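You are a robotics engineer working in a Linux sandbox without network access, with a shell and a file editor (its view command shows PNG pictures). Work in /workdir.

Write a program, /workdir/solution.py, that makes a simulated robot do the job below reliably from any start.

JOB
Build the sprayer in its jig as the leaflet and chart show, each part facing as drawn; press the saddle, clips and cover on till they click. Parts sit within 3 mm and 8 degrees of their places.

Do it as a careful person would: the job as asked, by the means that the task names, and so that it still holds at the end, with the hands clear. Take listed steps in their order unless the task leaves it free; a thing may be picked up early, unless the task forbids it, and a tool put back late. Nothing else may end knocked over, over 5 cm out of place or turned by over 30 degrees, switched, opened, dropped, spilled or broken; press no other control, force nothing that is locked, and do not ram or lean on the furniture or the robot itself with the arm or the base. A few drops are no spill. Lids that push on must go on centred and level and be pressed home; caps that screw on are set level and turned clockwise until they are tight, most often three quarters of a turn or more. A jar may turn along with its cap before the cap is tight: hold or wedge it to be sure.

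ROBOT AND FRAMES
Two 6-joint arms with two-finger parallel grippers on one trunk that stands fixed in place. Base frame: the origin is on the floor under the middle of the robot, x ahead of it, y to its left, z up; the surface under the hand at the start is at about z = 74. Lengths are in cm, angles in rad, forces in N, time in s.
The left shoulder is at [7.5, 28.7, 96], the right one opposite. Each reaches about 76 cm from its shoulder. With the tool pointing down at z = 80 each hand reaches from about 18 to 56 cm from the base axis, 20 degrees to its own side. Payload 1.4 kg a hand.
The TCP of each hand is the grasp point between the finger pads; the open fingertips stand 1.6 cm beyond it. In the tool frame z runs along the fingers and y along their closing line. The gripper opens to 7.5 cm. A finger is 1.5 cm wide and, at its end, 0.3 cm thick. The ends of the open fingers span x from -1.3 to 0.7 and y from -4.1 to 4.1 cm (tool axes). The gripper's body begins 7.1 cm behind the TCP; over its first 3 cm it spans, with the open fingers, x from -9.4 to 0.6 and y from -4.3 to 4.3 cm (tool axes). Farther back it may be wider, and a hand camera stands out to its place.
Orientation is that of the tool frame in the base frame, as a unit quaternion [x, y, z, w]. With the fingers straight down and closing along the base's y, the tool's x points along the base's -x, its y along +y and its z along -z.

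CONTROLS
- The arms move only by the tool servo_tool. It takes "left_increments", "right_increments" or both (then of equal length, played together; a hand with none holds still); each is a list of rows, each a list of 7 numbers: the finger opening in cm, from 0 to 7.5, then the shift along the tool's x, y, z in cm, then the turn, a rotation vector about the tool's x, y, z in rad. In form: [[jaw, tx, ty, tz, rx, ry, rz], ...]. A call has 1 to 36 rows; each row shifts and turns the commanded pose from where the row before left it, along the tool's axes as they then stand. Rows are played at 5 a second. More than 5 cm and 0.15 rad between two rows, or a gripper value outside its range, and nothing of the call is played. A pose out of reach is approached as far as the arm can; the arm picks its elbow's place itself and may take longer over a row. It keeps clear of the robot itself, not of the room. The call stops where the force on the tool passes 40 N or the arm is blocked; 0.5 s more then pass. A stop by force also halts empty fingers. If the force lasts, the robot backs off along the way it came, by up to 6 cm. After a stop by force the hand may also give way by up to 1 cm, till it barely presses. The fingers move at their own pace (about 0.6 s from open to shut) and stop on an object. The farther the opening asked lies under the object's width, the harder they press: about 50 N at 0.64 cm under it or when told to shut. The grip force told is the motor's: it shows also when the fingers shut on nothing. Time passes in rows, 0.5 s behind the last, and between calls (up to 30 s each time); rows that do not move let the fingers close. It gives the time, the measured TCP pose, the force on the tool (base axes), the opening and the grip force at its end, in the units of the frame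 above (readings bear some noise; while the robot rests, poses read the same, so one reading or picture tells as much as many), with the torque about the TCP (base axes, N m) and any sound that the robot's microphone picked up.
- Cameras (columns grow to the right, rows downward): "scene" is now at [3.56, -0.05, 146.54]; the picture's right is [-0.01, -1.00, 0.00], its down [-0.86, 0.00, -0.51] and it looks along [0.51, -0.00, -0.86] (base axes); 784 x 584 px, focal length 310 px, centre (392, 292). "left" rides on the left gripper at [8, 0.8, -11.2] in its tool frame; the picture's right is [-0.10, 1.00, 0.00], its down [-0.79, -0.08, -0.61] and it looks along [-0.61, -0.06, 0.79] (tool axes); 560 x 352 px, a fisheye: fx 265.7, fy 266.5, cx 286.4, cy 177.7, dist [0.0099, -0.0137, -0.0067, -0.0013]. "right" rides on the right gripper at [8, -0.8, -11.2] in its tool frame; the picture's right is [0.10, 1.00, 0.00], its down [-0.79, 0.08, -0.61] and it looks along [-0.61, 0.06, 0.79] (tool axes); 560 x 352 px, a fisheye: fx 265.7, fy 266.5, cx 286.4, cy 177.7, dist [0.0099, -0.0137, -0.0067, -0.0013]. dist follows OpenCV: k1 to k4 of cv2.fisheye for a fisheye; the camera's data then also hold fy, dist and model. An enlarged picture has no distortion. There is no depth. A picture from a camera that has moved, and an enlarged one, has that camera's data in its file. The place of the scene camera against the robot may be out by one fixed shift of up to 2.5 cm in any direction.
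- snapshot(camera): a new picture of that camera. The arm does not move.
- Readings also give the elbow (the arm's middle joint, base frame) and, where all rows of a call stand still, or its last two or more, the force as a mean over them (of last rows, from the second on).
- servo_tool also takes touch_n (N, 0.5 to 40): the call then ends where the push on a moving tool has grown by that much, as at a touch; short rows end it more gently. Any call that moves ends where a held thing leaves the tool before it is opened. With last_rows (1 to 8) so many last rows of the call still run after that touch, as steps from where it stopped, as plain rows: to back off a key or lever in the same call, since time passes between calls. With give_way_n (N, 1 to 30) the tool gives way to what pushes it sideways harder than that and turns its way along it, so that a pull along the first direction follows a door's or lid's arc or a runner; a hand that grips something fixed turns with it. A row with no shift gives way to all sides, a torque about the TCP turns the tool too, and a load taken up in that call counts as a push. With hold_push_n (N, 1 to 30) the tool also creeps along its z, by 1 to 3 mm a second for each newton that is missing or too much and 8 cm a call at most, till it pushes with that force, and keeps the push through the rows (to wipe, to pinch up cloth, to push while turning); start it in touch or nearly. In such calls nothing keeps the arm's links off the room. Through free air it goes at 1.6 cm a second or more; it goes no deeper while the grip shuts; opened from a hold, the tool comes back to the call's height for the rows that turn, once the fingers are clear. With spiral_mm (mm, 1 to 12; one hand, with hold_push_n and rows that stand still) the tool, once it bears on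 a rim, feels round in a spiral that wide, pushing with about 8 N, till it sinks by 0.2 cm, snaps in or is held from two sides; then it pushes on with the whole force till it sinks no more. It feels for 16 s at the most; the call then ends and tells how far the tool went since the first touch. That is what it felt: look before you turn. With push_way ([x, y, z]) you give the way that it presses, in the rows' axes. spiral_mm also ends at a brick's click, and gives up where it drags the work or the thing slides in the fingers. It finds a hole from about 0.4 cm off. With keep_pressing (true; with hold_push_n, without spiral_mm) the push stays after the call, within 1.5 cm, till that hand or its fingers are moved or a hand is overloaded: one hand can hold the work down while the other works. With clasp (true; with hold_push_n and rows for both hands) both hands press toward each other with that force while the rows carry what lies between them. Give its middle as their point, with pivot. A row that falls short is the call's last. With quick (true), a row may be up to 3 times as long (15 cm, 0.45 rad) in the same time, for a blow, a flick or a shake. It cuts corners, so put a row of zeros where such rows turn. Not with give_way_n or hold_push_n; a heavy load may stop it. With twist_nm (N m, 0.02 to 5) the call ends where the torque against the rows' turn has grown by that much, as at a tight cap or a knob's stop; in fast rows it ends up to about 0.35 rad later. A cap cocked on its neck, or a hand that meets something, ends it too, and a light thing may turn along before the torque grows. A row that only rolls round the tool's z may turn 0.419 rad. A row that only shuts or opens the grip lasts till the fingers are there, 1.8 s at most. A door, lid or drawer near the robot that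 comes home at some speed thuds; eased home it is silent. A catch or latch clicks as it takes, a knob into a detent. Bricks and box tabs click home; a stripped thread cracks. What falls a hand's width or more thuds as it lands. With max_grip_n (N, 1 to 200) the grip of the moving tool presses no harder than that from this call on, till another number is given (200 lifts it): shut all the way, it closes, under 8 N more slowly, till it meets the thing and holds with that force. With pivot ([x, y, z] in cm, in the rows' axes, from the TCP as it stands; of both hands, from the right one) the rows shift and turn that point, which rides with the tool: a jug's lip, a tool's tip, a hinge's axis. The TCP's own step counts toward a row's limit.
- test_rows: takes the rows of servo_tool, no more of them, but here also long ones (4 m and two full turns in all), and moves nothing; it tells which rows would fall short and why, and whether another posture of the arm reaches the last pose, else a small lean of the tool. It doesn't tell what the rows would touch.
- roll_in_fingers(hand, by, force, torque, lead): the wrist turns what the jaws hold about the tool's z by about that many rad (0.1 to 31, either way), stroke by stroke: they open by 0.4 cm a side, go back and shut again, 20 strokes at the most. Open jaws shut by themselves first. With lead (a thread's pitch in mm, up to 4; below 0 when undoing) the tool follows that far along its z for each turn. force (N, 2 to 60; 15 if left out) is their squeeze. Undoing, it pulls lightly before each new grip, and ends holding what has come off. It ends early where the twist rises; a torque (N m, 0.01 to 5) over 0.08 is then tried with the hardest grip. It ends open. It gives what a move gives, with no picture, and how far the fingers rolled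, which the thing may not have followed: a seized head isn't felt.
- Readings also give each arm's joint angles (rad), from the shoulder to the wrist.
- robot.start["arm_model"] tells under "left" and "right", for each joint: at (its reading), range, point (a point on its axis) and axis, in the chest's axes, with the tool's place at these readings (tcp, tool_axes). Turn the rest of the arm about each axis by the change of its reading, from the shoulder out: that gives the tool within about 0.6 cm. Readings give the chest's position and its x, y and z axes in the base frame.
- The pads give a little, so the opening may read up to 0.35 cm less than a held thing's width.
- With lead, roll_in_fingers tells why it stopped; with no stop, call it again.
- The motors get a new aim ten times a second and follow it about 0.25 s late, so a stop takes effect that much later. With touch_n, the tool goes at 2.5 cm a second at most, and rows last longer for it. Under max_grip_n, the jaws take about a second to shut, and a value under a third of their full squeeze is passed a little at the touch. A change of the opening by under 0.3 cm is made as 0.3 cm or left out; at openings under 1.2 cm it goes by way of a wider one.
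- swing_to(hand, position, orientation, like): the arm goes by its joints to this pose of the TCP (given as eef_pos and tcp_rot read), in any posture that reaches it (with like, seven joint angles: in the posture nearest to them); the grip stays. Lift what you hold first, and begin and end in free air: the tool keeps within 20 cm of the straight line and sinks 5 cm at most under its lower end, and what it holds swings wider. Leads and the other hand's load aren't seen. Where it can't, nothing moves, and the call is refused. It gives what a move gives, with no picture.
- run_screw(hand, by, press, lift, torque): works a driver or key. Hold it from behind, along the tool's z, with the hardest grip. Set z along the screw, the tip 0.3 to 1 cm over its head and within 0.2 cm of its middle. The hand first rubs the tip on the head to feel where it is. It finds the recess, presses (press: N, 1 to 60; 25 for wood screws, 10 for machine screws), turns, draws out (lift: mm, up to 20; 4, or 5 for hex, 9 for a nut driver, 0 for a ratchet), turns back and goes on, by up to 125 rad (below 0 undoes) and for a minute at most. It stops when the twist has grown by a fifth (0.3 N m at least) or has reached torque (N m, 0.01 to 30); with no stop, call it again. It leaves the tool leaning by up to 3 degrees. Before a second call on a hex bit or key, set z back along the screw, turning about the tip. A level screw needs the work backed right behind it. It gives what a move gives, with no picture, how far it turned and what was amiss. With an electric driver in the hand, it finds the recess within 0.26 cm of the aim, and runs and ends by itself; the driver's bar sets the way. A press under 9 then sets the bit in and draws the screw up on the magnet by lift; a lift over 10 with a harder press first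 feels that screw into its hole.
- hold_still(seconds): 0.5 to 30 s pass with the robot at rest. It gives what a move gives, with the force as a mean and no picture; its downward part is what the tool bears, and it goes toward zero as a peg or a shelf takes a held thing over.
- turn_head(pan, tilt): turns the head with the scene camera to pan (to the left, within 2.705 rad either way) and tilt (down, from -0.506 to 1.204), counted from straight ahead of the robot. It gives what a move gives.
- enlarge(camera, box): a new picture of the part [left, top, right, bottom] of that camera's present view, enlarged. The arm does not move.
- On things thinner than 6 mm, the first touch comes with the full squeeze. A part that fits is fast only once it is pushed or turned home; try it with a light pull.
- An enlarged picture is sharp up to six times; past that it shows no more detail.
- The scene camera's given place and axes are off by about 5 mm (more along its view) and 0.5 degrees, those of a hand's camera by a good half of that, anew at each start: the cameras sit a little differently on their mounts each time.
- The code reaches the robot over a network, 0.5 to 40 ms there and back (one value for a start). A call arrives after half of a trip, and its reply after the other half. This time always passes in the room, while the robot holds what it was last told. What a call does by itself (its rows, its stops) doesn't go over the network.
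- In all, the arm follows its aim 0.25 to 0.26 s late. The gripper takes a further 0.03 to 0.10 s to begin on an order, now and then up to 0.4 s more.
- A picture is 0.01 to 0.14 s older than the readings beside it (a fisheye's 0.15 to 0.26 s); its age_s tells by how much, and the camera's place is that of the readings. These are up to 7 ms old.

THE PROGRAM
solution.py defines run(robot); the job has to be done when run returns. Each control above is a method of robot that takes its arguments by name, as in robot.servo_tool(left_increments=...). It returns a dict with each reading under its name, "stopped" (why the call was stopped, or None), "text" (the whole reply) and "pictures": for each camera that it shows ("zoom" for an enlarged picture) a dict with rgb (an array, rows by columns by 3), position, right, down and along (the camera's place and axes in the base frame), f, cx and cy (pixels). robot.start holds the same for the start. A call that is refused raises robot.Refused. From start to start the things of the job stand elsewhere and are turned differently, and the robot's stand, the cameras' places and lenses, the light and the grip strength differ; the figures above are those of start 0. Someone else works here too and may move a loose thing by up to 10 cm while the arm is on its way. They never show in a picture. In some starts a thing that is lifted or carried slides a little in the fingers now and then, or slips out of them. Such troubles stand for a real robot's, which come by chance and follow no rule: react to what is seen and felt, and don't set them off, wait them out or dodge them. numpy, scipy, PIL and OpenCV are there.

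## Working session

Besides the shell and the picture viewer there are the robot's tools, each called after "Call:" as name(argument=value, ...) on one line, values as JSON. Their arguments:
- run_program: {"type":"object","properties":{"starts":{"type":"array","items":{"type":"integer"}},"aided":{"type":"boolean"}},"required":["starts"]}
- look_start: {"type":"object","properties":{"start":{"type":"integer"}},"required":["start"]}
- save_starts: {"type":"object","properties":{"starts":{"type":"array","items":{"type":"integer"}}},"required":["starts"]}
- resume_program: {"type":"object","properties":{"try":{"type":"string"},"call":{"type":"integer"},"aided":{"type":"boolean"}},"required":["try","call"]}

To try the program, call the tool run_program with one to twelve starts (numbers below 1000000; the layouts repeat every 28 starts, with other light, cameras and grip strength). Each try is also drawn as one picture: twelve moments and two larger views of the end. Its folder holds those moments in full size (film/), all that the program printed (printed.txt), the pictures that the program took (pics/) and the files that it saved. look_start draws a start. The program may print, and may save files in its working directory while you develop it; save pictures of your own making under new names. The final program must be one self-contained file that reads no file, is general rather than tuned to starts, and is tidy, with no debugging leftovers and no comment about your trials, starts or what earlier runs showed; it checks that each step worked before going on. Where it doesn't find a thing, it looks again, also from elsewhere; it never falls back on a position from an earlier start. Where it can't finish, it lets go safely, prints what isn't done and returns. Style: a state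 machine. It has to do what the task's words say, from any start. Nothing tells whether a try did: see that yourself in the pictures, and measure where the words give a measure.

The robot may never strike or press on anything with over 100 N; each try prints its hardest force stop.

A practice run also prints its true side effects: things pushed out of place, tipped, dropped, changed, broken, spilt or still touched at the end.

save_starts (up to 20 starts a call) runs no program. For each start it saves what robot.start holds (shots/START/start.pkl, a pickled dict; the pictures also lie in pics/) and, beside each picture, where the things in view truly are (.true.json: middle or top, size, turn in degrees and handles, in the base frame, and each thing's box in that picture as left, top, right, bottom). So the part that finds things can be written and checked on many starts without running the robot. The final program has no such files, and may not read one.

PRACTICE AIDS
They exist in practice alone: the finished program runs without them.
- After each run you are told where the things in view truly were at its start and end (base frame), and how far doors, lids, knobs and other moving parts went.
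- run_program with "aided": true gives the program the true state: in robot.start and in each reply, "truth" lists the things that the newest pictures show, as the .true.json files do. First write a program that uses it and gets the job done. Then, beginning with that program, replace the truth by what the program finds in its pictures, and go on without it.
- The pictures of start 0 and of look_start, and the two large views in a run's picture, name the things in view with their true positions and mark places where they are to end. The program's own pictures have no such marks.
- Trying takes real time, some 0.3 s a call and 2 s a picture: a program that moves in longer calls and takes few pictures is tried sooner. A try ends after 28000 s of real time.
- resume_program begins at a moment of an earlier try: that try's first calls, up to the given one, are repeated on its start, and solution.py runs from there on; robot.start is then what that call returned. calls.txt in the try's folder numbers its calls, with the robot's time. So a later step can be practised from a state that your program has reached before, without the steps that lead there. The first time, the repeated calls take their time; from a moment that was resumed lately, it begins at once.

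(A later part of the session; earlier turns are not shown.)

```bash
cd /workdir; cat src/g_bench.py src/h_plan.py
```

```text
# ---------------------------------------------------------------- what is believed of the bench

ROBOT_FRONT, ROBOT_PLATE_Z = 19.5, 91.0


class Part:
    """One part of the sprayer: where it is, if that is known, and whether it is built in."""

    def __init__(self, name, kind):
        self.name, self.kind, self.solid = name, kind, kind.solid
        self.T, self.last_seen, self.measured = None, None, False
        self.built, self.clicked = False, False
        self.failures = []

    def middle(self):
        return apply(self.T, self.solid.middle)

    def lose(self):
        self.T, self.last_seen, self.measured = None, self.last_seen if self.T is None else self.middle(), False


class Bench:
    """The jig, the kitting boards, the parts, and what stands behind them."""

    def __init__(self):
        self.parts = [Part(name, kind) for name, kind in LEAFLET]
        self.shell = self.parts[0]
        self.jig, self.boards = None, {}
        self.scene_camera = None
        self.top, self.walls = None, Relief().height
        self.walls[:round((ROBOT_FRONT - Relief.LOW[0]) / Relief.CELL)] = ROBOT_PLATE_Z

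    def seat(self, part):
        """The pose that a part has when it is built in."""
        shell = self.shell.T if self.shell.built else self.jig @ pose(at=SHELL_IN_JIG)
        return shell @ pose(at=SEATS.get(part.name, (0, 0, 0)))

    def things(self, but=()):
        return ([(JIG, self.jig)] * (self.jig is not None) + [(KITTING_BOARDS[side], T) for side, T in self.boards.items()]
                + [(p.solid, p.T) for p in self.parts if p.T is not None and p not in but])

    def backdrop(self, but=()):
        return [(TABLE, pose())] + self.things(but)

    def relief(self, but=(), built=()):
        """The height of everything, with some parts left out and some as if they were built in."""
        relief = Relief(self.things(but) + [(p.solid, self.seat(p)) for p in built])
        np.maximum(relief.height, self.walls, out=relief.height)
        return relief

    def ground(self):
        """What a small part can come to lie on."""
        plates = [(Solid(KITTING_BOARDS[side].pieces[:1]), T) for side, T in self.boards.items()]
        return Relief([(JIG, self.jig)] + plates + [(p.solid, p.T) for p in self.parts
                                                    if p.T is not None and (p.kind.large or p.built)])

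    def on_table(self, points):
        """How far inside the table's free top each point lies."""
        index = np.rint((points[..., :2] - Relief.LOW) / Plan.CELL).astype(int)
        index = np.clip(index, 0, np.array(self.top.shape) - 1)
        return self.top[index[..., 0], index[..., 1]]

    def find_jig(self, view):
        """Finds the jig in the scene camera's view and takes it as the measure of level and height."""
        plan = Plan(view)
        fits = plan.find(JIG, TABLE_Z + PLATE, np.arange(-30, 31, 5) * DEG, np.zeros(plan.table.shape, bool),
                         [(TABLE, pose())], spread((2, 2, 1.5), (0.01, 0.01, 0.06)))
        if not fits or fits[0].score < 0.4:
            return False
        seen = fits[0].T
        jig = moved(seen, np.r_[0, 0, 0, rotvec(aligning(seen[:3, 2], EZ))], view.T[:3, 3])
        self.jig = shifted(jig, EZ * (TABLE_Z + PLATE - jig[2, 3]))
        self.scene_camera = inv(seen) @ view.T
        return True

    def find_large(self, view):
        """Finds the loose large things and the free part of the table's top."""
        plan = Plan(view)
        self.boards = {}
        loose = [p for p in self.parts if p.kind.large and not p.built]
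        for part in loose:
            part.T = None
        taken = plan.cover(np.zeros(plan.table.shape, np.uint8), JIG, self.jig)
        for which in loose[::-1] + list(KITTING_BOARDS):
            solid = which.solid if which in loose else KITTING_BOARDS[which]
            fits = plan.find(solid, TABLE_Z - solid.lo[2], np.arange(0, 360, 6) * DEG, taken,
                             self.backdrop(), spread((1.5, 1.5, 0.3), (0.03, 0.03, 0.06)))
            if fits and fits[0].score > 0.55:
                T = settled(solid, fits[0].T, view.T[:3, 3], Relief())
                plan.cover(taken, solid, T)
                if which in loose:
                    which.T = T
                else:
                    self.boards[which] = fit_pose(solid, pose(aligning(T[:3, 2], EZ) @ T[:3, :3], (*T[:2, 3], TABLE_Z + 0.8)),
                                                  [view.around(T[:3, 3], 16)], spread((1, 1, 0.01), (1e-3, 1e-3, 0.03))).T
        if self.top is None:
            self.outline(plan.table | (taken > 0), plan)

    def outline(self, free, plan):
        """Takes the free top from a map of it; what borders on it at the back is kept clear of."""
        free = cv2.morphologyEx(free.astype(np.uint8), cv2.MORPH_CLOSE, np.ones((5, 5)))
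        free = cv2.morphologyEx(free, cv2.MORPH_OPEN, np.ones((7, 7)))
        edge = max(cv2.findContours(free, cv2.RETR_EXTERNAL, cv2.CHAIN_APPROX_SIMPLE)[0], key=cv2.contourArea)
        free = cv2.drawContours(np.zeros_like(free), [edge], -1, 1, cv2.FILLED)
        free = cv2.morphologyEx(free, cv2.MORPH_CLOSE, np.ones((17, 17)))
        self.top = cv2.distanceTransform(free, cv2.DIST_L2, 3) * plan.CELL
        behind = cv2.distanceTransform(1 - free, cv2.DIST_L2, 3) * plan.CELL * (plan.x[:, None] > 55)
        walls = (TABLE_Z + np.minimum(4 * behind, 30)).astype(np.float32)
        self.walls = np.maximum(self.walls, cv2.resize(walls, self.walls.shape[::-1]))

    def find_small(self, view, parts):
        """Looks for these small parts in a view; those that it doesn't show are left unknown."""
        view.others = self.backdrop()
        kinds = [part.kind for part in parts]
        known = [(p.solid, p.T) for p in self.parts if p.T is not None and not p.kind.large]
        for part, seen in zip(parts, find_parts(kinds, view, self.ground(), lambda p: self.on_table(p) > 0, known)):
            part.T = seen and seen.T

    def survey(self, view):
        """Finds the loose things in the scene camera's view; parts that are still where they were are kept."""
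        view.T = self.jig @ self.scene_camera
        self.find_large(view)
        small = [p for p in self.parts if not p.kind.large and not p.built and not p.measured]
        for part in small:
            if part.T is not None:
                close = view.around(part.T[:3, 3], 2 * part.kind.reach + 1)
                close.others = self.backdrop([part])
                if fit_pose(part.solid, part.T, [close], spread(0.4, 0.03), 0.3, search=0.8, most=300).score < 0.5:
                    part.lose()
        self.find_small(view, [part for part in small if part.T is None])

    def in_shell(self, part):
        """Whether a part lies in or on the shell in the jig."""
        if part is self.shell or not self.shell.built:
            return False
        return Relief([(SHELL.solid, self.shell.T)]).under(part.T[:3, 3], 0.2) > TABLE_Z and part.T[2, 3] > TABLE_Z + 2.5


# ---------------------------------------------------------------- ways to hold a part

Grips = namedtuple('Grips', 'T width cost')
TIP = FINGER[0, 0]
FINGER_CORNERS = np.array([(x, share * outer, z, share) for z, back, front, _, outer in FINGER[:4]
                           for x in (back, front) for share in (0, 1)])


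def patch_points(patches):
    grids = [np.meshgrid(*(np.linspace(lo, hi, 1 + round((hi - lo) / 0.14)) for lo, hi in patch)) for patch in patches]
    return np.vstack([np.stack(grid, -1).reshape(-1, 2) for grid in grids])


@functools.cache
def skin_points(solid):
    """Points along all edges of a solid."""
    step = 0.5 if solid.radius > 8 else 0.25
    counts = 2 + (np.linalg.norm(solid.edges[:, 1] - solid.edges[:, 0], axis=1) / step).astype(int)
    points = np.vstack([np.linspace(a, b, n) for (a, b), n in zip(solid.edges, counts)])
    return points[np.unique(np.rint(1.5 * points / step), axis=0, return_index=True)[1]]


def under_finger(x, z, grow):
    """Whether points lie within a finger's outline, grown by so much."""
    return (z < TIP + grow) & (x < finger_at(z, 2) + grow) & (x > finger_at(z, 1) - 1.3 * grow)


def finger_places(kind, face, own, weight, width):
    """Good places (x, z, cost) of the TCP on a face; all points are given along the tool's axes."""
    step = 0.8 if kind.large else 0.35
    sideways = np.arange(math.floor(face[:, 0].min() / step), face[:, 0].max() / step + 1.5) * step
    depths = np.arange(face[:, 2].min() + 0.26, min(face[:, 2].max() + 0.8, face[:, 2].min() + 5.5), 0.2) - TIP
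    x0, z0 = (a.reshape(-1, 1) for a in np.meshgrid(sideways, depths))
    x, z = face[:, 0] - x0, face[:, 2] - z0
    touch, sure = under_finger(x, z, 0) & (z > -1), under_finger(x, z, -0.22) & (z > -1)
    count = np.maximum(touch.sum(1), 1)
    middle = touch @ face[:, ::2] / count[:, None]
    size = np.sqrt(np.maximum(touch @ (face[:, ::2] ** 2).sum(1) / count - (middle ** 2).sum(1), 1e-4))
    lever = np.linalg.norm(middle - weight[::2], axis=1)
    cost = (0.35 / size + 1.2 * (1 - sure.sum(1) / count) ** 2 + 0.25 * np.abs(middle[:, 1] - z0[:, 0] - 1.0)
            + (0.12 * (lever + abs(weight[1])) if kind.large else 0.5 * lever))
    cost += 0.6 * (width < 0.3) * np.maximum(0, 2.2 - x.max(1))
    rows = np.flatnonzero((sure.sum(1) > 1) & (size > 0.17))
    aside = np.abs(own[:, 1]) - width / 2
    near = (aside > 0.03) & (aside < 3.2)
    x, z = own[near, 0] - x0[rows], own[near, 2] - z0[rows]
    rows = rows[~(under_finger(x, z, 0.28) & (aside[near] < finger_at(z, 4) + 0.55)).any(1)]
    rows = rows[np.argsort(cost[rows])]
    rows = rows[cost[rows] < cost[rows].min(initial=9) + 1.6]
    return [(x0[k, 0], z0[k, 0], cost[k]) for depth in depths for k in rows[z0[rows, 0] == depth][:4]]


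@functools.cache
def grips_of(kind):
    """Tool poses in the part's frame that hold it, their widths, and a cost that is low for firm ones."""
    found = []
    for pad, flip, pitch in itertools.product(kind.pads, (1, -1), np.arange(48) * np.pi / 24):
        u, v = np.delete(np.eye(3), pad.axis, 0)
        y, z = flip * np.eye(3)[pad.axis], math.cos(pitch) * u + math.sin(pitch) * v
        if kind.large and z[2] > -0.6:
            continue
        rot, width = np.c_[np.cross(y, z), y, z], pad.span[1] - pad.span[0]
        centre = np.eye(3)[pad.axis] * sum(pad.span) / 2
        points = patch_points(pad.patches) @ [u, v] + centre, skin_points(kind.body), kind.weight_at
        by_edges = kind.thin and width > 1
        for x, depth, cost in finger_places(kind, *((p - centre) @ rot for p in points), width):
            found.append((pose(rot, centre + rot @ (x, 0, depth)), width, cost + 2.5 * by_edges))
    return Grips(*map(np.array, zip(*found)))


def finger_cloud(width, spare, points=FINGER_POINTS):
    """Points over the room that both fingers need to open from a width by so much a side."""
    y = width / 2 + points[:, 1] + spare * points[:, 3]
    return np.vstack([np.c_[points[:, 0], way * y, points[:, 2]] for way in (-1, 1)])


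def crowding(relief, points, levels):
    """For each set of points: infinite where the first margin isn't kept, else a cost for the others."""
    cost = np.where(relief.sunk(points, levels[0][0]) > -levels[0][1], np.inf, 0)
    rows = np.flatnonzero(cost == 0)
    for margin, weight in levels[1:]:
        cost[rows] += weight * np.clip(relief.sunk(points[rows], margin) / margin + 1, 0, 1)
    return cost


def in_chunks(rows):
    return np.array_split(rows, 1 + len(rows) // 1000)


def posture_cost(side, tools, relief):
    """How awkward tool poses are for an arm: its reach, its joints' ends, its camera's view, room for its body."""
    q, slack = inverse(side, tools)
    margin = np.minimum(q - JOINT_LO, JOINT_HI - (0, 0, 0, 0.12, 0, 0) - q).min(-1)
    camera_height = tools[:, 2, :3] @ camera_mount(side)[:3, 3]
    cost = (np.where((slack > 0.7) & (margin > 0.09), 0, np.inf) + 0.25 * np.maximum(0, 3.0 - slack) ** 2
            + 12 * np.maximum(0, 0.35 - margin) ** 2 + 1.5 * (1 + tools[:, 2, 2]) + 3 * tools[:, 2, 1] ** 2
            + 0.2 * np.maximum(0, 6.5 - camera_height) + 0.06 * np.maximum(0, -side * tools[:, 1, 3] - 8))
    for rows in in_chunks(np.flatnonzero(np.isfinite(cost))):
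        cost[rows] += crowding(relief, apply(tools[rows], BODY_POINTS[side]), [(0.5, 0.4), (1.5, 1.2)])
    return cost


def finger_cost(tools, widths, spare, relief, points=FINGER_POINTS):
    """How crowded the fingers are in these tool poses."""
    cost = np.zeros(len(tools))
    for width in np.unique(widths):
        rows = np.flatnonzero(widths == width)
        cost[rows] = crowding(relief, apply(tools[rows], finger_cloud(width, spare, FINGER_CORNERS[:8])), [(0, 0.05)])
        for chunk in in_chunks(rows[cost[rows] == 0]):
            cloud = apply(tools[chunk], finger_cloud(width, spare, points))
            cost[chunk] = crowding(relief, cloud, [(0, 0.05), (0.2, 2.0), (0.5, 0.6)])
    return cost


# ---------------------------------------------------------------- planning a part's way to its seat

Move = namedtuple('Move', 'side grip width target stop cost')
ARMS = (1, -1)
PICK_SPARE, RELEASE_SPARE = 0.4, 0.22
REGRIP_COST, GOOD_ENOUGH = 3.0, 7.0
LEAN = 10 * DEG


def least(values, groups, count):
    """The least of the values in each numbered group, along the last axis."""
    out = np.full(values.shape[:-1] + (count,), np.inf)
    for row, source in zip(out.reshape(-1, count), values.reshape(len(out.reshape(-1, count)), -1)):
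        np.minimum.at(row, groups, source)
    return out


class Place:
    """Poses of a part that would all do, each at an extra cost, and the wanted grips that come from above."""

    def __init__(self, kind, poses, extras=0.0, wanted=True):
        grips, ups = grips_of(kind), poses[:, 2, :3].T
        fit = (grips.T[:, :3, 2] @ ups < -0.55) & (np.abs(grips.T[:, :3, 1] @ ups) < 0.72)
        self.grip, self.variant = np.nonzero(fit & np.reshape(wanted, (-1, 1)))
        self.poses, self.count = poses, len(grips.T)
        self.tools, self.widths = poses[self.variant] @ grips.T[self.grip], grips.width[self.grip]
        self.entries = np.tile(np.broadcast_to(extras, len(poses))[self.variant], (2, 1))

    def rate(self, relief, spare):
        """The cost of holding the part here, by arm and grip."""
        self.entries += [posture_cost(side, self.tools, relief) for side in ARMS]
        rows = np.flatnonzero(np.isfinite(self.entries).any(0))
        self.entries[:, rows] += finger_cost(self.tools[rows], self.widths[rows], spare, relief)
        return least(self.entries, self.grip, self.count)

    def pose_for(self, arm, grip):
        rows = np.flatnonzero(self.grip == grip)
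        return self.poses[self.variant[rows[self.entries[arm, rows].argmin()]]]


class Stand(Place):
    """A way to lie on a level surface, to be tried quickly at many stations; like grips are tried as one."""

    def __init__(self, kind, poses, extras, spare):
        super().__init__(kind, poses, extras)
        self.extras = extras
        room = finger_cost(shifted(self.tools, TABLE_Z * EZ), self.widths, spare, Relief(), FINGER_CORNERS)
        rows = np.flatnonzero(np.isfinite(room))
        self.grip, self.own = self.grip[rows], self.entries[0, rows] + room[rows]
        looks = np.rint(np.c_[self.tools[rows, :3, 1] * 9, self.tools[rows, :3, 2] * 12, self.tools[rows, :2, 3] / 3])
        _, first, self.group = np.unique(looks, axis=0, return_index=True, return_inverse=True)
        self.tools, self.group = self.tools[rows[first]], self.group.ravel()
        self.variant = self.widths = self.entries = None

    def postures(self, arm, groups, stations, relief):
        tools = (stations[:, None] @ self.tools[groups]).reshape(-1, 4, 4)
        return posture_cost(ARMS[arm], tools, relief).reshape(len(stations), len(groups))

    def by_station(self, grip_costs, stations, relief):
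        """The least cost at each station, given what each arm and grip costs elsewhere."""
        best = np.full(len(stations), np.inf)
        for arm, costs in enumerate(least(self.own + grip_costs[:, self.grip], self.group, len(self.tools))):
            groups = np.flatnonzero(np.isfinite(costs))
            groups = groups[np.argsort(costs[groups])[:200]]
            best = np.minimum(best, (self.postures(arm, groups, stations, relief) + costs[groups]).min(1, initial=np.inf))
        return best

    def by_grip(self, station_costs, stations, relief):
        """The least cost of each arm and grip, given what each station costs afterwards."""
        rows = np.argsort(station_costs)[:80]
        groups = np.arange(len(self.tools))
        costs = np.array([(self.postures(arm, groups, stations[rows], relief) + station_costs[rows, None]).min(0, initial=np.inf)
                          for arm in (0, 1)])
        return least(self.own + costs[:, self.group], self.grip, self.count)


@functools.lru_cache(2)
def stands_of(kind):
    """For each steady way to lie: how the part may be put down so, and how taken up."""
    stands = []
    for lie in kind.lies:
        rest = kind.lying(lie)
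        corners, weight = apply(rest, kind.solid.corners), apply(rest, kind.weight_at)
        foot = cv2.convexHull(corners[corners[:, 2] < 0.03, :2].astype(np.float32))
        footing = cv2.pointPolygonTest(foot, tuple(weight[:2].tolist()), True) / weight[2]
        rolls = kind.round_axis is not None and abs(lie[2, kind.round_axis]) < 0.5
        if footing > 0.25 or rolls or kind.large:
            leans = [np.eye(3)] + [spin(axis, way * 0.2) for axis in (0, 1) for way in (-1, 1)
                                   if footing > 0.5 and kind.round_axis is None and not kind.large]
            put = np.concatenate([kind.lying(lean @ lie) @ kind.twins for lean in leans])
            extras = np.repeat([0.0] + [1.2] * (len(leans) - 1), len(kind.twins)) + 1.0 * (footing < 0.4 and not rolls)
            stands.append((Stand(kind, put, extras, PICK_SPARE), Stand(kind, rest @ kind.twins, 0.0, PICK_SPARE)))
    return [(put, take) for put, take in stands if len(put.tools) and len(take.tools)]


def stations_for(kind, bench, relief, parking):
    """Frames on free level spots, turned every way; for parking, away from the jig."""
    step = 4.0 if kind.large else 1.0
    spots = np.stack(np.meshgrid(np.arange(24, 62, step), np.arange(-50, 50, step), TABLE_Z), -1).reshape(-1, 3)
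    turns = pose(rz(np.arange(24) * np.pi / 12))
    if kind.large:
        stations = (pose(at=spots)[:, None] @ turns).reshape(-1, 4, 4)
        feet = apply(stations, skin_points(kind.solid)[::12])
        free = (relief.under(feet, 1.5).max(1) < TABLE_Z + 0.1) & (bench.on_table(feet).min(1) > 1)
        return stations[free][::1 + free.sum() // 400]
    radius = round(kind.reach + 1.2, 1)
    spots[:, 2] = relief.under(spots, radius)
    free = (spots[:, 2] - relief.under(spots, -radius) < 0.1) & (spots[:, 2] < TABLE_Z + 1.1)
    free &= bench.on_table(spots) > radius + 1.5
    if parking:
        free &= (np.abs(apply(inv(bench.jig), spots)[:, :2]) > (11.3 + radius, 13.1 + radius)).any(1)
    spots = spots[free]
    merit = (sum(2.0 * (relief.under(spots, radius + more) < spots[:, 2] + 1.1) for more in (1.5, 3.0))
             - 0.12 * np.abs(spots[:, 0] - 38) - 0.04 * np.abs(spots[:, 1]))
    chosen = []
    for spot in spots[np.argsort(-merit)]:
        if len(chosen) < 10 and all(norm(spot - other) > 8 for other in chosen):
            chosen.append(spot)
    return (pose(at=np.reshape(chosen, (-1, 1, 3))) @ turns).reshape(-1, 4, 4)


def seat_place(part, bench):
    """Where the hand may let go of a part: in its seat, or a little above it."""
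    kind, seat = part.kind, bench.seat(part)
    rises = [kind.entry] if kind.snaps and not kind.large else [0.0] if kind.large else [0.0, 0.15, 0.3]
    rises += [0.45, 0.6] * (kind is JET)
    poses = np.concatenate([shifted(seat, rise * EZ) @ kind.twins for rise in rises])
    return Place(kind, poses, np.repeat(5 * (np.array(rises) - rises[0]), len(kind.twins)))


def leaning_poses(kind, jig):
    """Poses in which a board leans with one end on a block of the jig, facing either way."""
    poses, height = [], kind.body.hi[2]
    for (_, face, way, span), facing in itertools.product(BLOCKS[:2], (0, np.pi)):
        gap = 0.1 + (min(BLOCK_HEIGHT, 2 * height) - height) * LEAN
        rot = rx(way * LEAN) @ rz(facing + np.pi / 2 * (kind is CHARGER))
        poses.append(jig @ pose(rot, (span[0] + 0.8 - kind.body.hi.max(), face + way * (BLOCK_THICKNESS + gap), height)))
    return poses


def plan_move(part, bench, start, before=(), aside=False):
    """The next move of a part toward its seat, by way of free spots if need be; None if there is none.

    start is what it costs to take the part, by arm and grip. With aside, the part is not seated by this move.
    With before, these parts are to be built in first, and the part only gets out of their way.
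    """
    kind, grips = part.kind, grips_of(part.kind)
    now = bench.relief([part])
    later = bench.relief([part, *before], before) if before else now
    if not np.isfinite(start).any():
        return None

    def cheapest(place, costs, stop):
        arm, grip = np.unravel_index((start + costs).argmin(), start.shape)
        total = start[arm, grip] + costs[arm, grip]
        if np.isfinite(total):
            return [Move(ARMS[arm], grips.T[grip], grips.width[grip], place.pose_for(arm, grip), stop, total)]
        return []

    seat = seat_place(part, bench)
    onward = direct = seat.rate(later, RELEASE_SPARE) + 3.0 * (kind.thin & (grips.width > 1))
    moves = [] if before or aside else cheapest(seat, onward, 'seat')
    if moves and moves[0].cost < GOOD_ENOUGH:
        return moves[0]
    for T in leaning_poses(kind, bench.jig) if kind.thin and not before else ():
        block = Place(kind, T[None])
        holding = block.rate(now, PICK_SPARE)
        costs = holding + (holding + grips.cost + direct).min() + REGRIP_COST
        moves += cheapest(block, costs, 'block')
        onward = np.minimum(onward, costs)
    both = bench.relief([part], before) if before else now
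    stations = stations_for(kind, bench, both, bool(before))
    for _ in range(3 if len(stations) else 0):
        onward = onward + grips.cost + REGRIP_COST
        ahead = [(put, take, take.by_station(onward, stations, later)) for put, take in stands_of(kind)]
        ahead = [entry for entry in ahead if np.isfinite(entry[2]).any()]
        trials = []
        for put, take, rest in ahead:
            rows = np.flatnonzero(np.isfinite(rest))
            totals = put.by_station(start, stations[rows], now) + rest[rows]
            trials += [(total, stations[k], put, take) for total, k in zip(totals, rows) if np.isfinite(total)]
        tried = []
        for total, station, put, take in sorted(trials, key=lambda trial: trial[0]):
            if len(tried) > 11 or total > min([move.cost for move in moves], default=np.inf) - 0.3:
                break
            if sum(norm(station[:3, 3] - other[:3, 3]) < 1 for other in tried) < 3:
                tried.append(station)
                leaving = Place(kind, station @ take.poses, wanted=np.isfinite(onward).any(0))
                arriving = Place(kind, station @ put.poses, put.extras, np.isfinite(start).any(0))
                rest = (leaving.rate(later, PICK_SPARE) + onward).min()
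                moves += cheapest(arriving, arriving.rate(now, PICK_SPARE) + rest, 'table')
        if moves or not ahead:
            break
        onward = np.min([put.by_grip(rest, stations, later) for put, _, rest in ahead], 0)
    return min(moves, key=lambda move: move.cost, default=None)


def grip_gaps(kind, grip):
    """How unlike this grip each known one is, for each twin of the part."""
    change = inv(grips_of(kind).T) @ (kind.twins @ grip)[:, None]
    angle = np.arccos(np.clip((np.trace(change[..., :3, :3], axis1=-2, axis2=-1) - 1) / 2, -1, 1))
    return np.linalg.norm(change[..., :3, 3], axis=-1) + 2 * angle


def plan_pick(part, bench, failures, before):
    """The pose in which a loose part is taken and its next move; grips like those that failed are avoided."""
    kind, grips = part.kind, grips_of(part.kind)
    source = Place(kind, part.T @ kind.twins)
    start = source.rate(bench.relief([part]), PICK_SPARE) + grips.cost
    for side, grip in failures:
        start[ARMS.index(side)] += 2.0 * np.clip(1.5 - grip_gaps(kind, grip).min(0), 0, 1)
    move = plan_move(part, bench, start, before)
    if move is None:
        return None, None
    return source.pose_for(ARMS.index(move.side), np.abs(grips.T - move.grip).sum((1, 2)).argmin()), move


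def plan_put_down(part, bench, side, grip):
    """A move that lays aside a part that is already held, and the twin of the part that it is meant for."""
    gaps = grip_gaps(part.kind, grip)
    start = np.full((2, gaps.shape[1]), np.inf)
    start[ARMS.index(side)] = np.where(gaps.min(0) < gaps.min() + 0.6, 10 * gaps.min(0), np.inf)
    move = plan_move(part, bench, start, aside=True)
    return move and part.kind.nearest_twin(inv(grip), inv(move.grip)), move


# ---------------------------------------------------------------- postures for looking and pressing

def tool_turns(side, point):
    """Many ways to turn a hand that works at a point, with its fingers more or less down."""
    heading = math.atan2(*(point - shoulder(side))[1::-1])
    tilt, roll, yaw = (a.ravel() * DEG for a in np.meshgrid(np.arange(-30, 61, 5), (-20, 0, 20), np.arange(-105, 106, 15)))
    return rz(heading) @ ry(-tilt) @ rx(roll) @ rz(yaw) @ DOWN


def plan_view(point, relief, distance, sides, earlier=(), facing=np.zeros(3)):
    """An arm and a pose from which its camera looks freely down at a point.

    The line of sight is unlike the earlier ones, and shows a face that has the normal facing.
    """
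    options = []
    for side in sides:
        rots, mount = tool_turns(side, point), camera_mount(side)
        rays = rots @ mount[:3, :3] @ unit((0, -0.2, 1))
        eyes = point - distance * rays
        tools = pose(rots, eyes - rots @ mount[:3, 3])
        line = point - rays[:, None] * np.arange(1.5, 9, 0.3)[:, None]
        cost = posture_cost(side, tools, relief) + 5 * rays[:, 2] + 4 * np.clip(relief.sunk(line, 0.3) + 0.5, 0, 1.5)
        cost += crowding(relief, apply(tools, finger_cloud(4, 0, FINGER_CORNERS)), [(1.2, 1.5)])
        cost += sum(7 * np.clip(1 - np.linalg.norm(rays - ray, axis=1) / 0.9, 0, 1) for ray in earlier)
        cost -= 6 * np.minimum(np.abs(rays @ facing), 0.6)
        options.append((cost.min() + 1.5 * (side != sides[0]), side, tools[cost.argmin()]))
    cost, side, tool = min(options, key=lambda option: option[0])
    return (side, tool) if np.isfinite(cost) else None


def plan_press(point, relief):
    """An arm and a pose in which its shut fingertips stand on a point and pressing twists its wrist least."""
    options, tips = [], finger_cloud(0, 0, FINGER_CORNERS[:4])
    for side in ARMS:
        rots = tool_turns(side, point)
        corners = tips @ np.swapaxes(rots, 1, 2)
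        bearing = np.exp(-(corners[..., 2:] - corners[..., 2:].min(1, keepdims=True)) / 0.08)
        offsets = (corners * bearing).sum(1) / bearing.sum(1)
        offsets[:, 2] = corners[..., 2].min(1)
        tools = pose(rots, point - offsets)
        _, joints, axes = chain(side, inverse(side, tools)[0])
        levers = np.linalg.norm(np.cross(axes, point - joints)[:, 3:, 2], axis=1)
        cost = posture_cost(side, tools, relief) + 0.25 * levers + finger_cost(shifted(tools, 0.3 * EZ), 0 * levers, 0, relief)
        options.append((cost.min(), side, tools[cost.argmin()]))
    cost, side, tool = min(options, key=lambda option: option[0])
    return (side, tool) if np.isfinite(cost) else None
```

```bash
cd /workdir; cat src/i_hand.py src/d_arm.py dev/notes.py dev/rec.py
```

```text
# ---------------------------------------------------------------- moving an arm and looking with its camera

# For each joint: its backlash, how far its friction lets it trail its command, and its stiffness in N cm.
PLAY = np.array([0.002, 0, 0, 0, 0.002, 0])
TRAIL = np.array([0.002, 0.0065, 0.005, 0.004, 0.004, 0.003])
STIFFNESS = np.array([8000, 8000, 8000, 1000, 1000, 1000])
WIDE_OPEN = 7.5


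class Stopped(Exception):
    """A move did not run to its end."""


class Arm:
    """One arm. Its poses are corrected by the calibration, and near the work by a bias that the camera measures."""

    def __init__(self, robot, name):
        self.robot, self.name, self.side = robot, name, SIDES[name]
        self.offsets, self.mount, self.bias = np.zeros(6), camera_mount(self.side), pose()
        lens = robot.start['pictures'][name]
        self.lens = lens['f'], np.array([lens['cx'], lens['cy']]), np.array(lens['rgb'].shape[1::-1])
        self.links = None
        self.read(robot.start)
        self.command = self.motors
        self.jaw, self.parked, self.clicks = WIDE_OPEN, False, 0

    def read(self, reply):
        """Takes the joint angles, refined by the finer reading of the tool's place."""
        angles = np.delete(reply[self.name + '_joint angles'], 2)
        place = np.array(reply[self.name + '_eef_pos'])
        J = jacobian(self.side, angles, place)[:3]
        miss = place - forward(self.side, angles)[:3, 3]
        self.motors = angles + J.T @ np.linalg.solve(J @ J.T + 200 * np.eye(3), miss)
        self.links = self.motors if self.links is None else np.clip(self.links, self.motors - PLAY, self.motors + PLAY)
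        self.gap, self.force = reply[self.name + '_finger_gap'], np.array(reply[self.name + '_contact_force'])

    @property
    def joints(self):
        return self.links + self.offsets

    @property
    def T(self):
        return self.bias @ forward(self.side, self.joints)

    def send(self, rows, **options):
        for first in range(0, len(rows), 36):
            reply = self.robot.servo_tool(**{self.name + '_increments': rows[first:first + 36]}, **options)
            self.read(reply)
            self.clicks += len(re.findall('snap|click', str(reply.get('heard'))))
            note_reply(reply)  #dev
            if reply['stopped'] or 'out of reach' in reply['text']:
                self.command = self.motors
                raise Stopped(reply['stopped'])

    def resume(self):
        """After a stop, lets the arm and the fingers come to rest."""
        self.send([[self.jaw] + [0.0] * 6] * 4)
        self.command = self.motors

    def play(self, commands, pace, rest=1):
        """Commands the motors through these angles, easing in and out, at up to pace cm a row."""
        commands = np.vstack([self.command, np.clip(commands, JOINT_LO + 0.03, JOINT_HI - 0.03)])
        tools = forward(self.side, commands)
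        cost = [max(norm(step[:3, 3]) / pace, norm(rotvec(step)) / min(0.12, 0.06 * pace), 1e-6)
                for step in inv(tools[:-1]) @ tools[1:]]
        marks, count = np.r_[0, np.cumsum(cost)], math.ceil(sum(cost))
        speeds = np.r_[0.3, 0.7, np.ones(count - 2), 0.7, 0.3] if count > 1 else np.ones(1)
        times = np.r_[0, np.cumsum(speeds)] * marks[-1] / speeds.sum()
        tools = forward(self.side, np.stack([np.interp(times, marks, angles) for angles in commands.T], 1))
        rows = [[self.jaw, *step[:3, 3].tolist(), *rotvec(step).tolist()] for step in inv(tools[:-1]) @ tools[1:]]
        self.command, self.parked = commands[-1], False
        self.send(rows + [[self.jaw] + [0.0] * 6] * rest)

    def follow(self, waypoints, pace):
        """Moves the joints through these angles; each first takes up its backlash and its friction."""
        lead = self.motors - self.links + np.clip(self.command - self.motors, -TRAIL, TRAIL)
        commands, last = [], self.joints
        for joints in waypoints:
            lead = np.where(np.abs(joints - last) > 2e-4, np.sign(joints - last) * (TRAIL + 0.8 * PLAY), lead)
            commands += [last - self.offsets + lead] * (not commands) + [joints - self.offsets + lead]
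            last = joints
        self.play(commands, pace)

    def relax(self):
        """Takes back whatever push the command still has."""
        self.play([self.motors + np.clip(self.command - self.motors, -TRAIL, TRAIL)], 1.0, 0)

    def line(self, goal, pace=1.2):
        """Moves the tool in a straight line."""
        start = self.T
        tools = np.array([blend(start, goal, f) for f in np.linspace(0, 1, 2 + int(norm((goal - start)[:3, 3])))[1:]])
        self.follow(inverse(self.side, inv(self.bias) @ tools)[0], pace)

    def wrist_turn(self, shift, yaw=0.0):
        """The turn of the last three joints that shifts the tool over the table and turns it about the vertical."""
        J = jacobian(self.side, self.joints, self.T[:3, 3])[[0, 1, 5], 3:] * [[1], [1], [8]]
        return np.r_[0, 0, 0, np.linalg.solve(J.T @ J + 2 * np.eye(3), J.T @ [shift[0], shift[1], 8 * yaw])]

    def steer(self, goal, within):
        """Turns the wrist till the tool is over the goal, unless it is already; tells whether it was."""
        error = twist_between(self.T, goal, self.T[:3, 3])
        there = norm(error[:2]) < within and abs(error[5]) < within / 6
        if not there:
            self.follow([self.joints + self.wrist_turn(error, error[5])], 1.0)
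        return there

    def settle(self, goal, within=0.05, height=0.15):
        """Corrects the tool's place till it is at the goal; the last bit is left to the wrist."""
        for _ in range(5):
            error = twist_between(self.T, goal, goal[:3, 3])
            if abs(error[2]) > height or norm(error[:2]) > 0.35 or norm(error[3:5]) > 0.025:
                self.line(goal)
            elif self.steer(goal, within):
                return

    def reach(self, goal, within=0.05, height=0.15):
        self.line(goal)
        self.settle(goal, within, height)

    def travel(self, goal, relief, load=np.zeros((0, 3)), clearance=2.0):
        """Swings to a pose by the joints, lifting the hand and its load over what stands in the way."""
        self.bias = pose()
        fingers = [finger_cloud(gap, 0, FINGER_CORNERS) for gap in (self.gap, self.jaw)]
        cloud = np.vstack([BODY_POINTS[self.side], *fingers, load])
        share = np.linspace(0, 1, 61)[:, None]
        direct = forward(self.side, self.joints + share * (inverse(self.side, goal)[0] - self.joints))
        inward = unit((shoulder(self.side) - direct[:, :3, 3]) * (1, 1, 0)) * np.sin(np.pi * share)
        routes = []
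        for pull in (0, 5, 10, 15):
            tools = shifted(direct, pull * inward)
            lift = np.maximum(0, relief.sunk(apply(tools, cloud), 1.2) + clearance)
            routes.append((lift.max() + 0.2 * pull, tools, lift))
        _, tools, lift = min(routes, key=lambda route: route[0])
        height = np.pad(tools[:, 2, 3] + lift, 1, 'edge')
        height = np.max([height[:-2], height[1:-1], height[2:]], 0)
        tools[:, 2, 3] = np.minimum(np.maximum.accumulate(height), np.maximum.accumulate(height[::-1])[::-1])
        self.follow(inverse(self.side, np.concatenate([tools, [goal]]))[0], 3.0 if len(load) else 4.2)

    def park(self, relief):
        """Moves the hand out of the other's way and out of the scene camera's view."""
        if not self.parked:
            self.travel(pose(DOWN, (24, 58 * self.side, 100)), relief, clearance=4.0)
            self.parked = True

    def set_jaw(self, opening, force=None):
        self.jaw = float(np.clip(opening, 0, WIDE_OPEN))
        self.send([[self.jaw] + [0.0] * 6] * 3, **({'max_grip_n': force} if force else {}))

    def push(self, force, point, pace=0.8):
        """Sets the command as far beyond the present one as it takes to press on a point with this force."""
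        torques = jacobian(self.side, self.joints, point)[:3].T @ force
        self.play(self.command + np.linspace(0, 1, 5)[1:, None] * torques / STIFFNESS, pace, 2)

    def correct(self, change, view):
        """Takes it that the hand, and the view that it has just taken, truly lie changed by so much."""
        self.bias, view.T = change @ self.bias, change @ view.T
        view.others[-1] = self.hand()

    def hand(self):
        return hand_solid(max(self.gap, 0)), self.T

    def camera(self):
        return self.T @ self.mount

    def look(self, point, radius, others):
        """An enlarged view of what lies within a radius of a point, with the things known to be in it."""
        to = apply(inv(self.camera()), point)
        f, centre, size = self.lens
        half = np.array([f * min(0.62, math.atan(radius / norm(to))), 10])
        centre = np.clip(centre + f * angle_between(to, EZ) * unit(to[:2]), half, size - half)
        box = np.rint(np.r_[centre - half, centre + half]).astype(int).tolist()
        view = View.of(self.robot.enlarge(camera=self.name, box=box)['pictures']['zoom'])
        view.T, view.others = self.camera(), others + [self.hand()]
        return view


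# ---------------------------------------------------------------- calibration

Glimpse = namedtuple('Glimpse', 'arm links whiten camera')


class Calibration:
    """Finds the joints' offsets, the cameras' mounts and the jig's place from views of the jig and the fingers."""
    POSTURES = [(15, 0, 0, 12), (5, 0, 55, 11), (20, 0, -60, 10), (35, 0, 10, 8), (0, 18, -35, 8), (25, -15, 85, 8),
                (30, 15, -90, 8), (-10, -15, 15, 8), (25, 0, 35, 9), (25, 0, -30, 9), (40, 0, 60, 9), (40, 0, -60, 9)]
    DOUBT = np.r_[np.tile(np.repeat([0.035, 0.25, 0.006], [6, 3, 3]), 2), 2.0, 2.0, 0.015]

    def __init__(self, arms, bench):
        self.arms, self.bench, self.first_guess = arms, bench, bench.jig
        self.jig_views, self.finger_views = [], []
        self.unknowns = np.zeros(len(self.DOUBT))

    def viewpoints(self, arm):
        """Poses over the jig, turned many ways, from which the hand's camera looks at it."""
        for tilt, roll, yaw, height in self.POSTURES:
            middle = self.bench.jig[:3, 3]
            heading = math.atan2(*(middle - shoulder(arm.side))[1::-1])
            rot = rz(heading) @ ry(-tilt * DEG) @ rx(arm.side * roll * DEG) @ rz(arm.side * yaw * DEG) @ DOWN
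            camera = pose(rot, height * EZ) @ camera_mount(arm.side)
            aim = camera[:3, 3] - camera[:3, 2] * camera[2, 3] / camera[2, 2]
            T = pose(rot, middle - 0.7 * aim + height * EZ)
            q, slack = inverse(arm.side, T)
            if slack > 1.5 and np.minimum(q - JOINT_LO, JOINT_HI - q).min() > 0.12:
                yield T

    def observe(self, arm):
        """Measures the jig and the fingers from where the arm stands; tells whether the jig was found."""
        jig = self.bench.jig
        view = arm.look(jig[:3, 3], 15, [(TABLE, pose()), (JIG, jig)])
        hand, view.others = view.others[2], [view.others[0], view.others[2]]
        small, tcp = view.cut(np.zeros(2), view.size, 0.5), arm.T[:3, 3]
        fit = fit_pose(JIG, jig, [small], spread(2.5, 0.08), reach=1.5, pivot=tcp, search=3.5, most=400)
        for reach, picture in ((0.6, small), (0.2, view)):
            fit = fit_pose(JIG, fit.T, [picture], spread(2.5, 0.08), reach=reach, pivot=tcp)
        if fit.score < 0.45:
            return False
        self.jig_views.append(Glimpse(arm, arm.links, self.whitener(fit, 0.05, 0.002), inv(fit.T) @ view.T))
        view.others = [(TABLE, pose()), (JIG, fit.T)]
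        fit = fit_pose(*hand, [view], spread(0.4, 0.02), reach=0.25, pivot=tcp, search=0.6)
        if fit.score > 0.5 and fit.count > 20:
            self.finger_views.append(Glimpse(arm, arm.links, self.whitener(fit, 0.1, 0.03), inv(fit.T) @ view.T))
        self.solve()
        return True

    @staticmethod
    def whitener(fit, shift, rot):
        return np.linalg.inv(np.linalg.cholesky(np.linalg.inv(fit.info) + np.linalg.inv(spread(shift, rot))))

    def adopt(self, unknowns):
        for arm, own in zip(self.arms.values(), unknowns[:24].reshape(2, 12)):
            arm.offsets, arm.mount = own[:6], camera_mount(arm.side) @ pose(turn(own[9:]), own[6:9])
        self.bench.jig = moved(self.first_guess, np.r_[unknowns[24:26], 0, 0, 0, unknowns[26]], self.first_guess[:3, 3])

    def misfits(self, unknowns):
        self.adopt(unknowns)
        rows = []
        for views in (self.jig_views, self.finger_views):
            for arm, links, whiten, camera in views:
                tool = forward(arm.side, links + arm.offsets)
                seen = (self.bench.jig if views is self.jig_views else tool) @ camera
                rows.append(whiten @ twist_between(tool @ arm.mount, seen, tool[:3, 3]))
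        return np.array(rows)

    def solve(self):
        weights = 1.0
        for _ in range(3):
            misfits = self.misfits(self.unknowns)
            slopes = np.stack([((self.misfits(self.unknowns + 0.01 * step) - misfits) * weights).ravel() / 0.01
                               for step in np.diag(self.DOUBT)], 1)
            change = np.linalg.solve(slopes.T @ slopes + np.eye(len(self.DOUBT)),
                                     -slopes.T @ (misfits * weights).ravel() - self.unknowns / self.DOUBT)
            self.unknowns = self.unknowns + change * self.DOUBT
            weights = 1 / np.sqrt(1 + (self.misfits(self.unknowns) ** 2).sum(1, keepdims=True) / 25)
# ---------------------------------------------------------------- arm kinematics

SIDES = {'left': 1, 'right': -1}
DOWN = np.diag([-1.0, 1.0, -1.0])
JOINT_LO = np.array([-2.583, -1.535, 0.035, -1.535, 0.035, -2.059])
JOINT_HI = np.array([3.019, 2.059, 3.054, 1.535, 3.106, 2.059])
UPPER_ARM, FOREARM, CRANK = 26.4, math.hypot(24.5, 6), math.atan2(6, 24.5)
LEAST_BEND = 0.12
WRIST_TO_TCP = np.array([-4.4, 0, -16.63])


def shoulder(side):
    return np.array([6, 30 * side, 96.0])


def chain(side, q):
    """The tool's pose, and a point on and the direction of each joint's axis."""
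    q = np.asarray(q)
    rot = rz(-side * q[..., 0])
    points = [shoulder(side) + 0 * rot[..., 0], shoulder(side) + 2 * rot[..., 0]]
    axes = [-side * rot[..., 2]] + [rot[..., 1]] * 3
    for angle, link in ((q[..., 1], (0, 0, UPPER_ARM)), (q[..., 2] - np.pi / 2, (24.5, 0, 6)),
                        (q[..., 3] - np.pi / 2, (0, 0, -7.4))):
        rot = rot @ ry(angle)
        points.append(points[-1] + rot @ link)
    axes.append(side * rot[..., 0])
    rot = rot @ rx(side * (q[..., 4] - np.pi / 2)) @ rz(side * q[..., 5])
    T = pose(rot @ DOWN, points[-1] + rot @ WRIST_TO_TCP)
    return T, np.stack(points + points[-1:], -2), np.stack(axes + [side * rot[..., 2]], -2)


def forward(side, q):
    return chain(side, q)[0]


def jacobian(side, q, point):
    """The twist about a point that each joint gives the tool."""
    _, points, axes = chain(side, q)
    return np.r_[np.cross(axes, point - points).T, axes.T]


def inverse(side, T):
    """Joint angles for a tool pose, and by how many cm the arm could reach farther."""
    rot = T[..., :3, :3] @ DOWN
    x, y, z = np.moveaxis(T[..., :3, 3] - rot @ WRIST_TO_TCP - shoulder(side), -1, 0)
    heading = np.arctan2(y, x)
    local = rz(-heading) @ rot
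    pitch = np.arctan2(local[..., 0, 2], local[..., 2, 2])
    out, up = np.hypot(x, y) - 2 + 7.4 * np.sin(pitch), z + 7.4 * np.cos(pitch)
    span = np.hypot(out, up)
    bend = np.arccos(np.clip((span ** 2 - UPPER_ARM ** 2 - FOREARM ** 2) / (2 * UPPER_ARM * FOREARM),
                             -1, math.cos(LEAST_BEND)))
    lean = np.arctan2(out, up) - np.arctan2(FOREARM * np.sin(bend), UPPER_ARM + FOREARM * np.cos(bend))
    q = np.stack([-side * heading, lean, bend + CRANK, pitch + np.pi - lean - bend - CRANK,
                  np.pi / 2 - side * np.arcsin(np.clip(local[..., 1, 2], -1, 1)),
                  side * np.arctan2(local[..., 1, 0], local[..., 1, 1])], -1)
    return q, UPPER_ARM + FOREARM - span


def reachable(side, T):
    q, slack = inverse(side, T)
    return slack > 0.25 and np.minimum(q - JOINT_LO, JOINT_HI - q).min() > 0.035


# ---- development notes (not part of the final program)
import os as _os, io as _io, json as _js, glob as _gl
cv2.setNumThreads(1)
_OPT = _js.load(open('/workdir/dev/opt.json'))
_T0 = _tm.time()
def _fmt(a):
    if isinstance(a, np.ndarray): return '[' + ' '.join(('%.2f' if abs(a).max() > .09 else '%.3f') % x for x in a.ravel()) + ']'
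    return '%.2f' % a if isinstance(a, float) else str(a)
def note(*a):
    with open('log.txt', 'a') as f: print('   ', *map(_fmt, a), file=f)
def _named():
    return {id(v): k for k, v in globals().items() if isinstance(v, (Kind, Solid, type))}
class _P(_pk.Pickler):
    def persistent_id(s, o):
        return 'robot' if isinstance(o, Recorder) else s.names.get(id(o))
class _U(_pk.Unpickler):
    def persistent_load(s, k): return s.robot if k == 'robot' else globals()[k]
def checkpoint(job, state):
    import zlib
    r = job.robot
    with open('log.txt', 'a') as f:
        print('%d t=%.0f real=%.0f %s %s' % (r.n, r.t, _tm.time() - _T0, state.__name__, job.part.name if job.part else ''), file=f)
    _os.makedirs('states', exist_ok=True)
    b = _io.BytesIO(); p = _P(b); p.names = _named()
    p.names.update({id(k.solid): n + '.solid' for n, k in globals().items() if isinstance(k, Kind)})
    p.dump((job, state.__name__, {h: {k: v for k, v in q.items()} for h, q in r.start['pictures'].items() if h != 'scene'} if 0 else None))
    name = 'states/%05d.pkl' % r.n
    if not _os.path.exists(name): open(name, 'wb').write(zlib.compress(b.getvalue(), 1))
    stop = _OPT.get('stop')
    if stop and state.__name__ == 'choose' and any(p.built and p.name == stop for p in job.bench.parts): raise SystemExit
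    if _os.path.exists('/workdir/dev/halt'): raise SystemExit
def load_state(path, robot):
    import zlib
    u = _U(_io.BytesIO(zlib.decompress(open(path, 'rb').read()))); u.robot = robot
    u.persistent_load = lambda k: robot if k == 'robot' else eval(k, globals())
    return u.load()
def resumed(robot):
    try:
        if robot.start['t'] == 0:
            job = Job(robot); job.run(job.set_up)
        else:
            run, n = _OPT['resume']; robot.n = n
            job, state, _ = load_state('/workdir/runs/%s/states/%05d.pkl' % (run, n), robot)
            for o, new in [(job, Job(robot))] + [(p, Part(p.name, p.kind)) for p in job.bench.parts] + [(a, Arm(robot, a.name)) for a in job.arms.values() if 0]:
                for k, v in vars(new).items(): vars(o).setdefault(k, v)
            for a in job.arms.values(): vars(a).setdefault('clicks', 0)
            job.ready = True
            exec(_OPT.get('patch', ''), dict(globals(), job=job))
            if _OPT.get('x'): exec(open('/workdir/dev/' + _OPT['x']).read(), dict(globals(), job=job))
            job.run(getattr(job, _OPT.get('state') or state))
    except SystemExit:
        print('halted')
    print('calls', robot.n, 'sim', robot.t, 'real', round(_tm.time() - _T0))
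    return True
def _draw(view, things):
    im = np.clip((view.raw * np.float32(view.gain) / 255) ** .8 * 255, 0, 255).astype(np.uint8)
    for s, T, col in things:
        for p in visible_edges(s, T, view, step=3, most=4000).pixels:
            u, v = np.round(p).astype(int)
            if 0 <= u < im.shape[1] and 0 <= v < im.shape[0]: im[v, u] = col
    return im
def _save(name, im):
    _os.makedirs('ov', exist_ok=True); cv2.imwrite('ov/%s.jpg' % name, im[..., ::-1], [1, 92])
def note_fit(job, what, view, part, A, B, score, solid=None, count=None, quiet=0):
    solid = solid or part.solid
    if B is None: note(what, 'NONE'); _save('%05d_%s' % (job.robot.n, what), _draw(view, [])); return
    if part is not None and not part.kind.large: B = part.kind.nearest_twin(B, A)
    H = job.arm.T; d = twist_between(A, B, H[:3, 3] if solid.radius > 8 else A[:3, 3])
    if what == 'held': d = np.r_[d[:3] @ H[:3, :3], d[3:] @ H[:3, :3]]
    if not quiet: note(job.robot.n, what, score, d[:3], (d[3:] / DEG).round(1), '' if count is None else 'n%d' % count, 's%.1f%%' % (100 * _SIZE[0]))
    with open('fits.pkl', 'ab') as f: _pk.dump((job.robot.n, what, job.part.name, A, B, score, view.T, view.f, view.centre, H, job.arm.gap, job.arm.side, _SIZE[0], job.arm.joints, job.arm.bias), f)
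    _save('%05d_%s' % (job.robot.n, what), _draw(view, [(solid, B, (255, 0, 255)), (*view.others[-1], (0, 255, 255))]))
def note_bench(job, view):
    b = job.bench
    note('survey: jig', b.jig[:2, 3], 'boards', list(b.boards), 'missing', [p.name for p in b.parts if p.T is None])
    view.others = []
    _save('%05d_survey' % job.robot.n, cv2.resize(_draw(view, [(s, T, (255, 0, 255)) for s, T in b.things()]), None, fx=.6, fy=.6, interpolation=cv2.INTER_AREA))
def _desc(side, T):
    q, s = inverse(side, T)
    return '%s t%.0f az%.0f r%.0f sl%.1f' % (_fmt(T[:3, 3]), angle_between(T[:3, 2], -EZ) / DEG, math.atan2(T[1, 2], T[0, 2]) / DEG, abs(math.asin(T[2, 1])) / DEG, s)
def note_move(job, source):
    m = job.move
    if m is None: return note('NO PLAN')
    note('LR'[m.side < 0], 'w%.1f c%.1f' % (m.width, m.cost), _desc(m.side, source @ m.grip), '->', _desc(m.side, m.target @ m.grip), m.stop)
def note_stop(job):
    import sys
    note('STOPPED', repr(sys.exc_info()[1])[:200], 'gap', job.arm.gap, job.arm.force)
def _truth(job, name):
    xs = [x for k, x in job.robot.truth.items() if k[0] in name]
    return xs
def note_truth(job, final=False):
    p = job.part; sh = _truth(job, 'lower shell')
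    if not sh: return
    sh = sh[0]; S = pose(rz((sh['yaw'] + 90) * DEG), sh['centre']) @ pose(at=-SHELL.solid.middle - (.1, .07, -.1))
    want = np.array(SEATS.get(p.name, (0, 0, 0))) + p.solid.middle
    if p is job.bench.shell: return note('TRUTH shell', sh['centre'], sh['yaw'], sh['tilt'])
    xs = [(apply(inv(S), x['centre']) - want, x) for x in _truth(job, p.name)]
    if xs:
        d, x = min(xs, key=lambda a: norm(a[0]))
        note('FINAL' if final else 'TRUTH', p.name, d, 'yaw %.0f tilt %d' % (x['yaw'] - sh['yaw'], x['tilt']))
_KNOWN = ('t:', 'left', 'right', 'chest', 'head')
def note_reply(reply):
    extra = [l for l in reply['text'].split('\n') if not l.startswith(_KNOWN)]
    if extra or reply['stopped']: note('REPLY', reply['t'], reply['stopped'], [k for k in reply if not k.startswith(_KNOWN + ('truth', 'stopped', 'text')) and k != 't'], extra)
_SIZE = [0]
def note_size(x): _SIZE[0] = x
def true_of(job, name):
    return ' '.join('%s y%.0f t%d' % (x['centre'], x['yaw'], x['tilt']) for x in job.robot.last.get('truth') or [] if name in x['name'])


# ---- development recorder (not part of the final program)
import pickle as _pk, time as _tm
np.set_printoptions(precision=3, suppress=True, linewidth=170)
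class Recorder:
    def __init__(s, robot):
        s._r = robot; s.start = robot.start; s.Refused = robot.Refused; s.n = 0; s.t = robot.start['t']
        s.truth = {}; s.tag = None; s._f = open('calls.pkl', 'wb'); s._put('start', {}, robot.start); s.last = robot.start; s.tag = None
    def _put(s, name, k, r):
        r = dict(r)
        if 'pictures' in r: r['pictures'] = {c: {a: b for a, b in p.items() if a != 'rgb'} for c, p in r['pictures'].items()}
        _pk.dump((name, k, r, getattr(s, 'tag', None)), s._f); s._f.flush()
    def __getattr__(s, name):
        f = getattr(s._r, name)
        def g(**k):
            try: r = f(**k)
            except s.Refused as e:
                s._put(name, k, {'refused': str(e)}); raise
            new = {}
            for x in r.get('truth') or []: new[x['name'], sum(q[0] == x['name'] for q in new)] = x
            s.truth.update(new)
            s.n += 1; s._put(name, k, r); s.t = r.get('t', s.t); s.last = r if 't' in r else s.last
            return r
        return g
```

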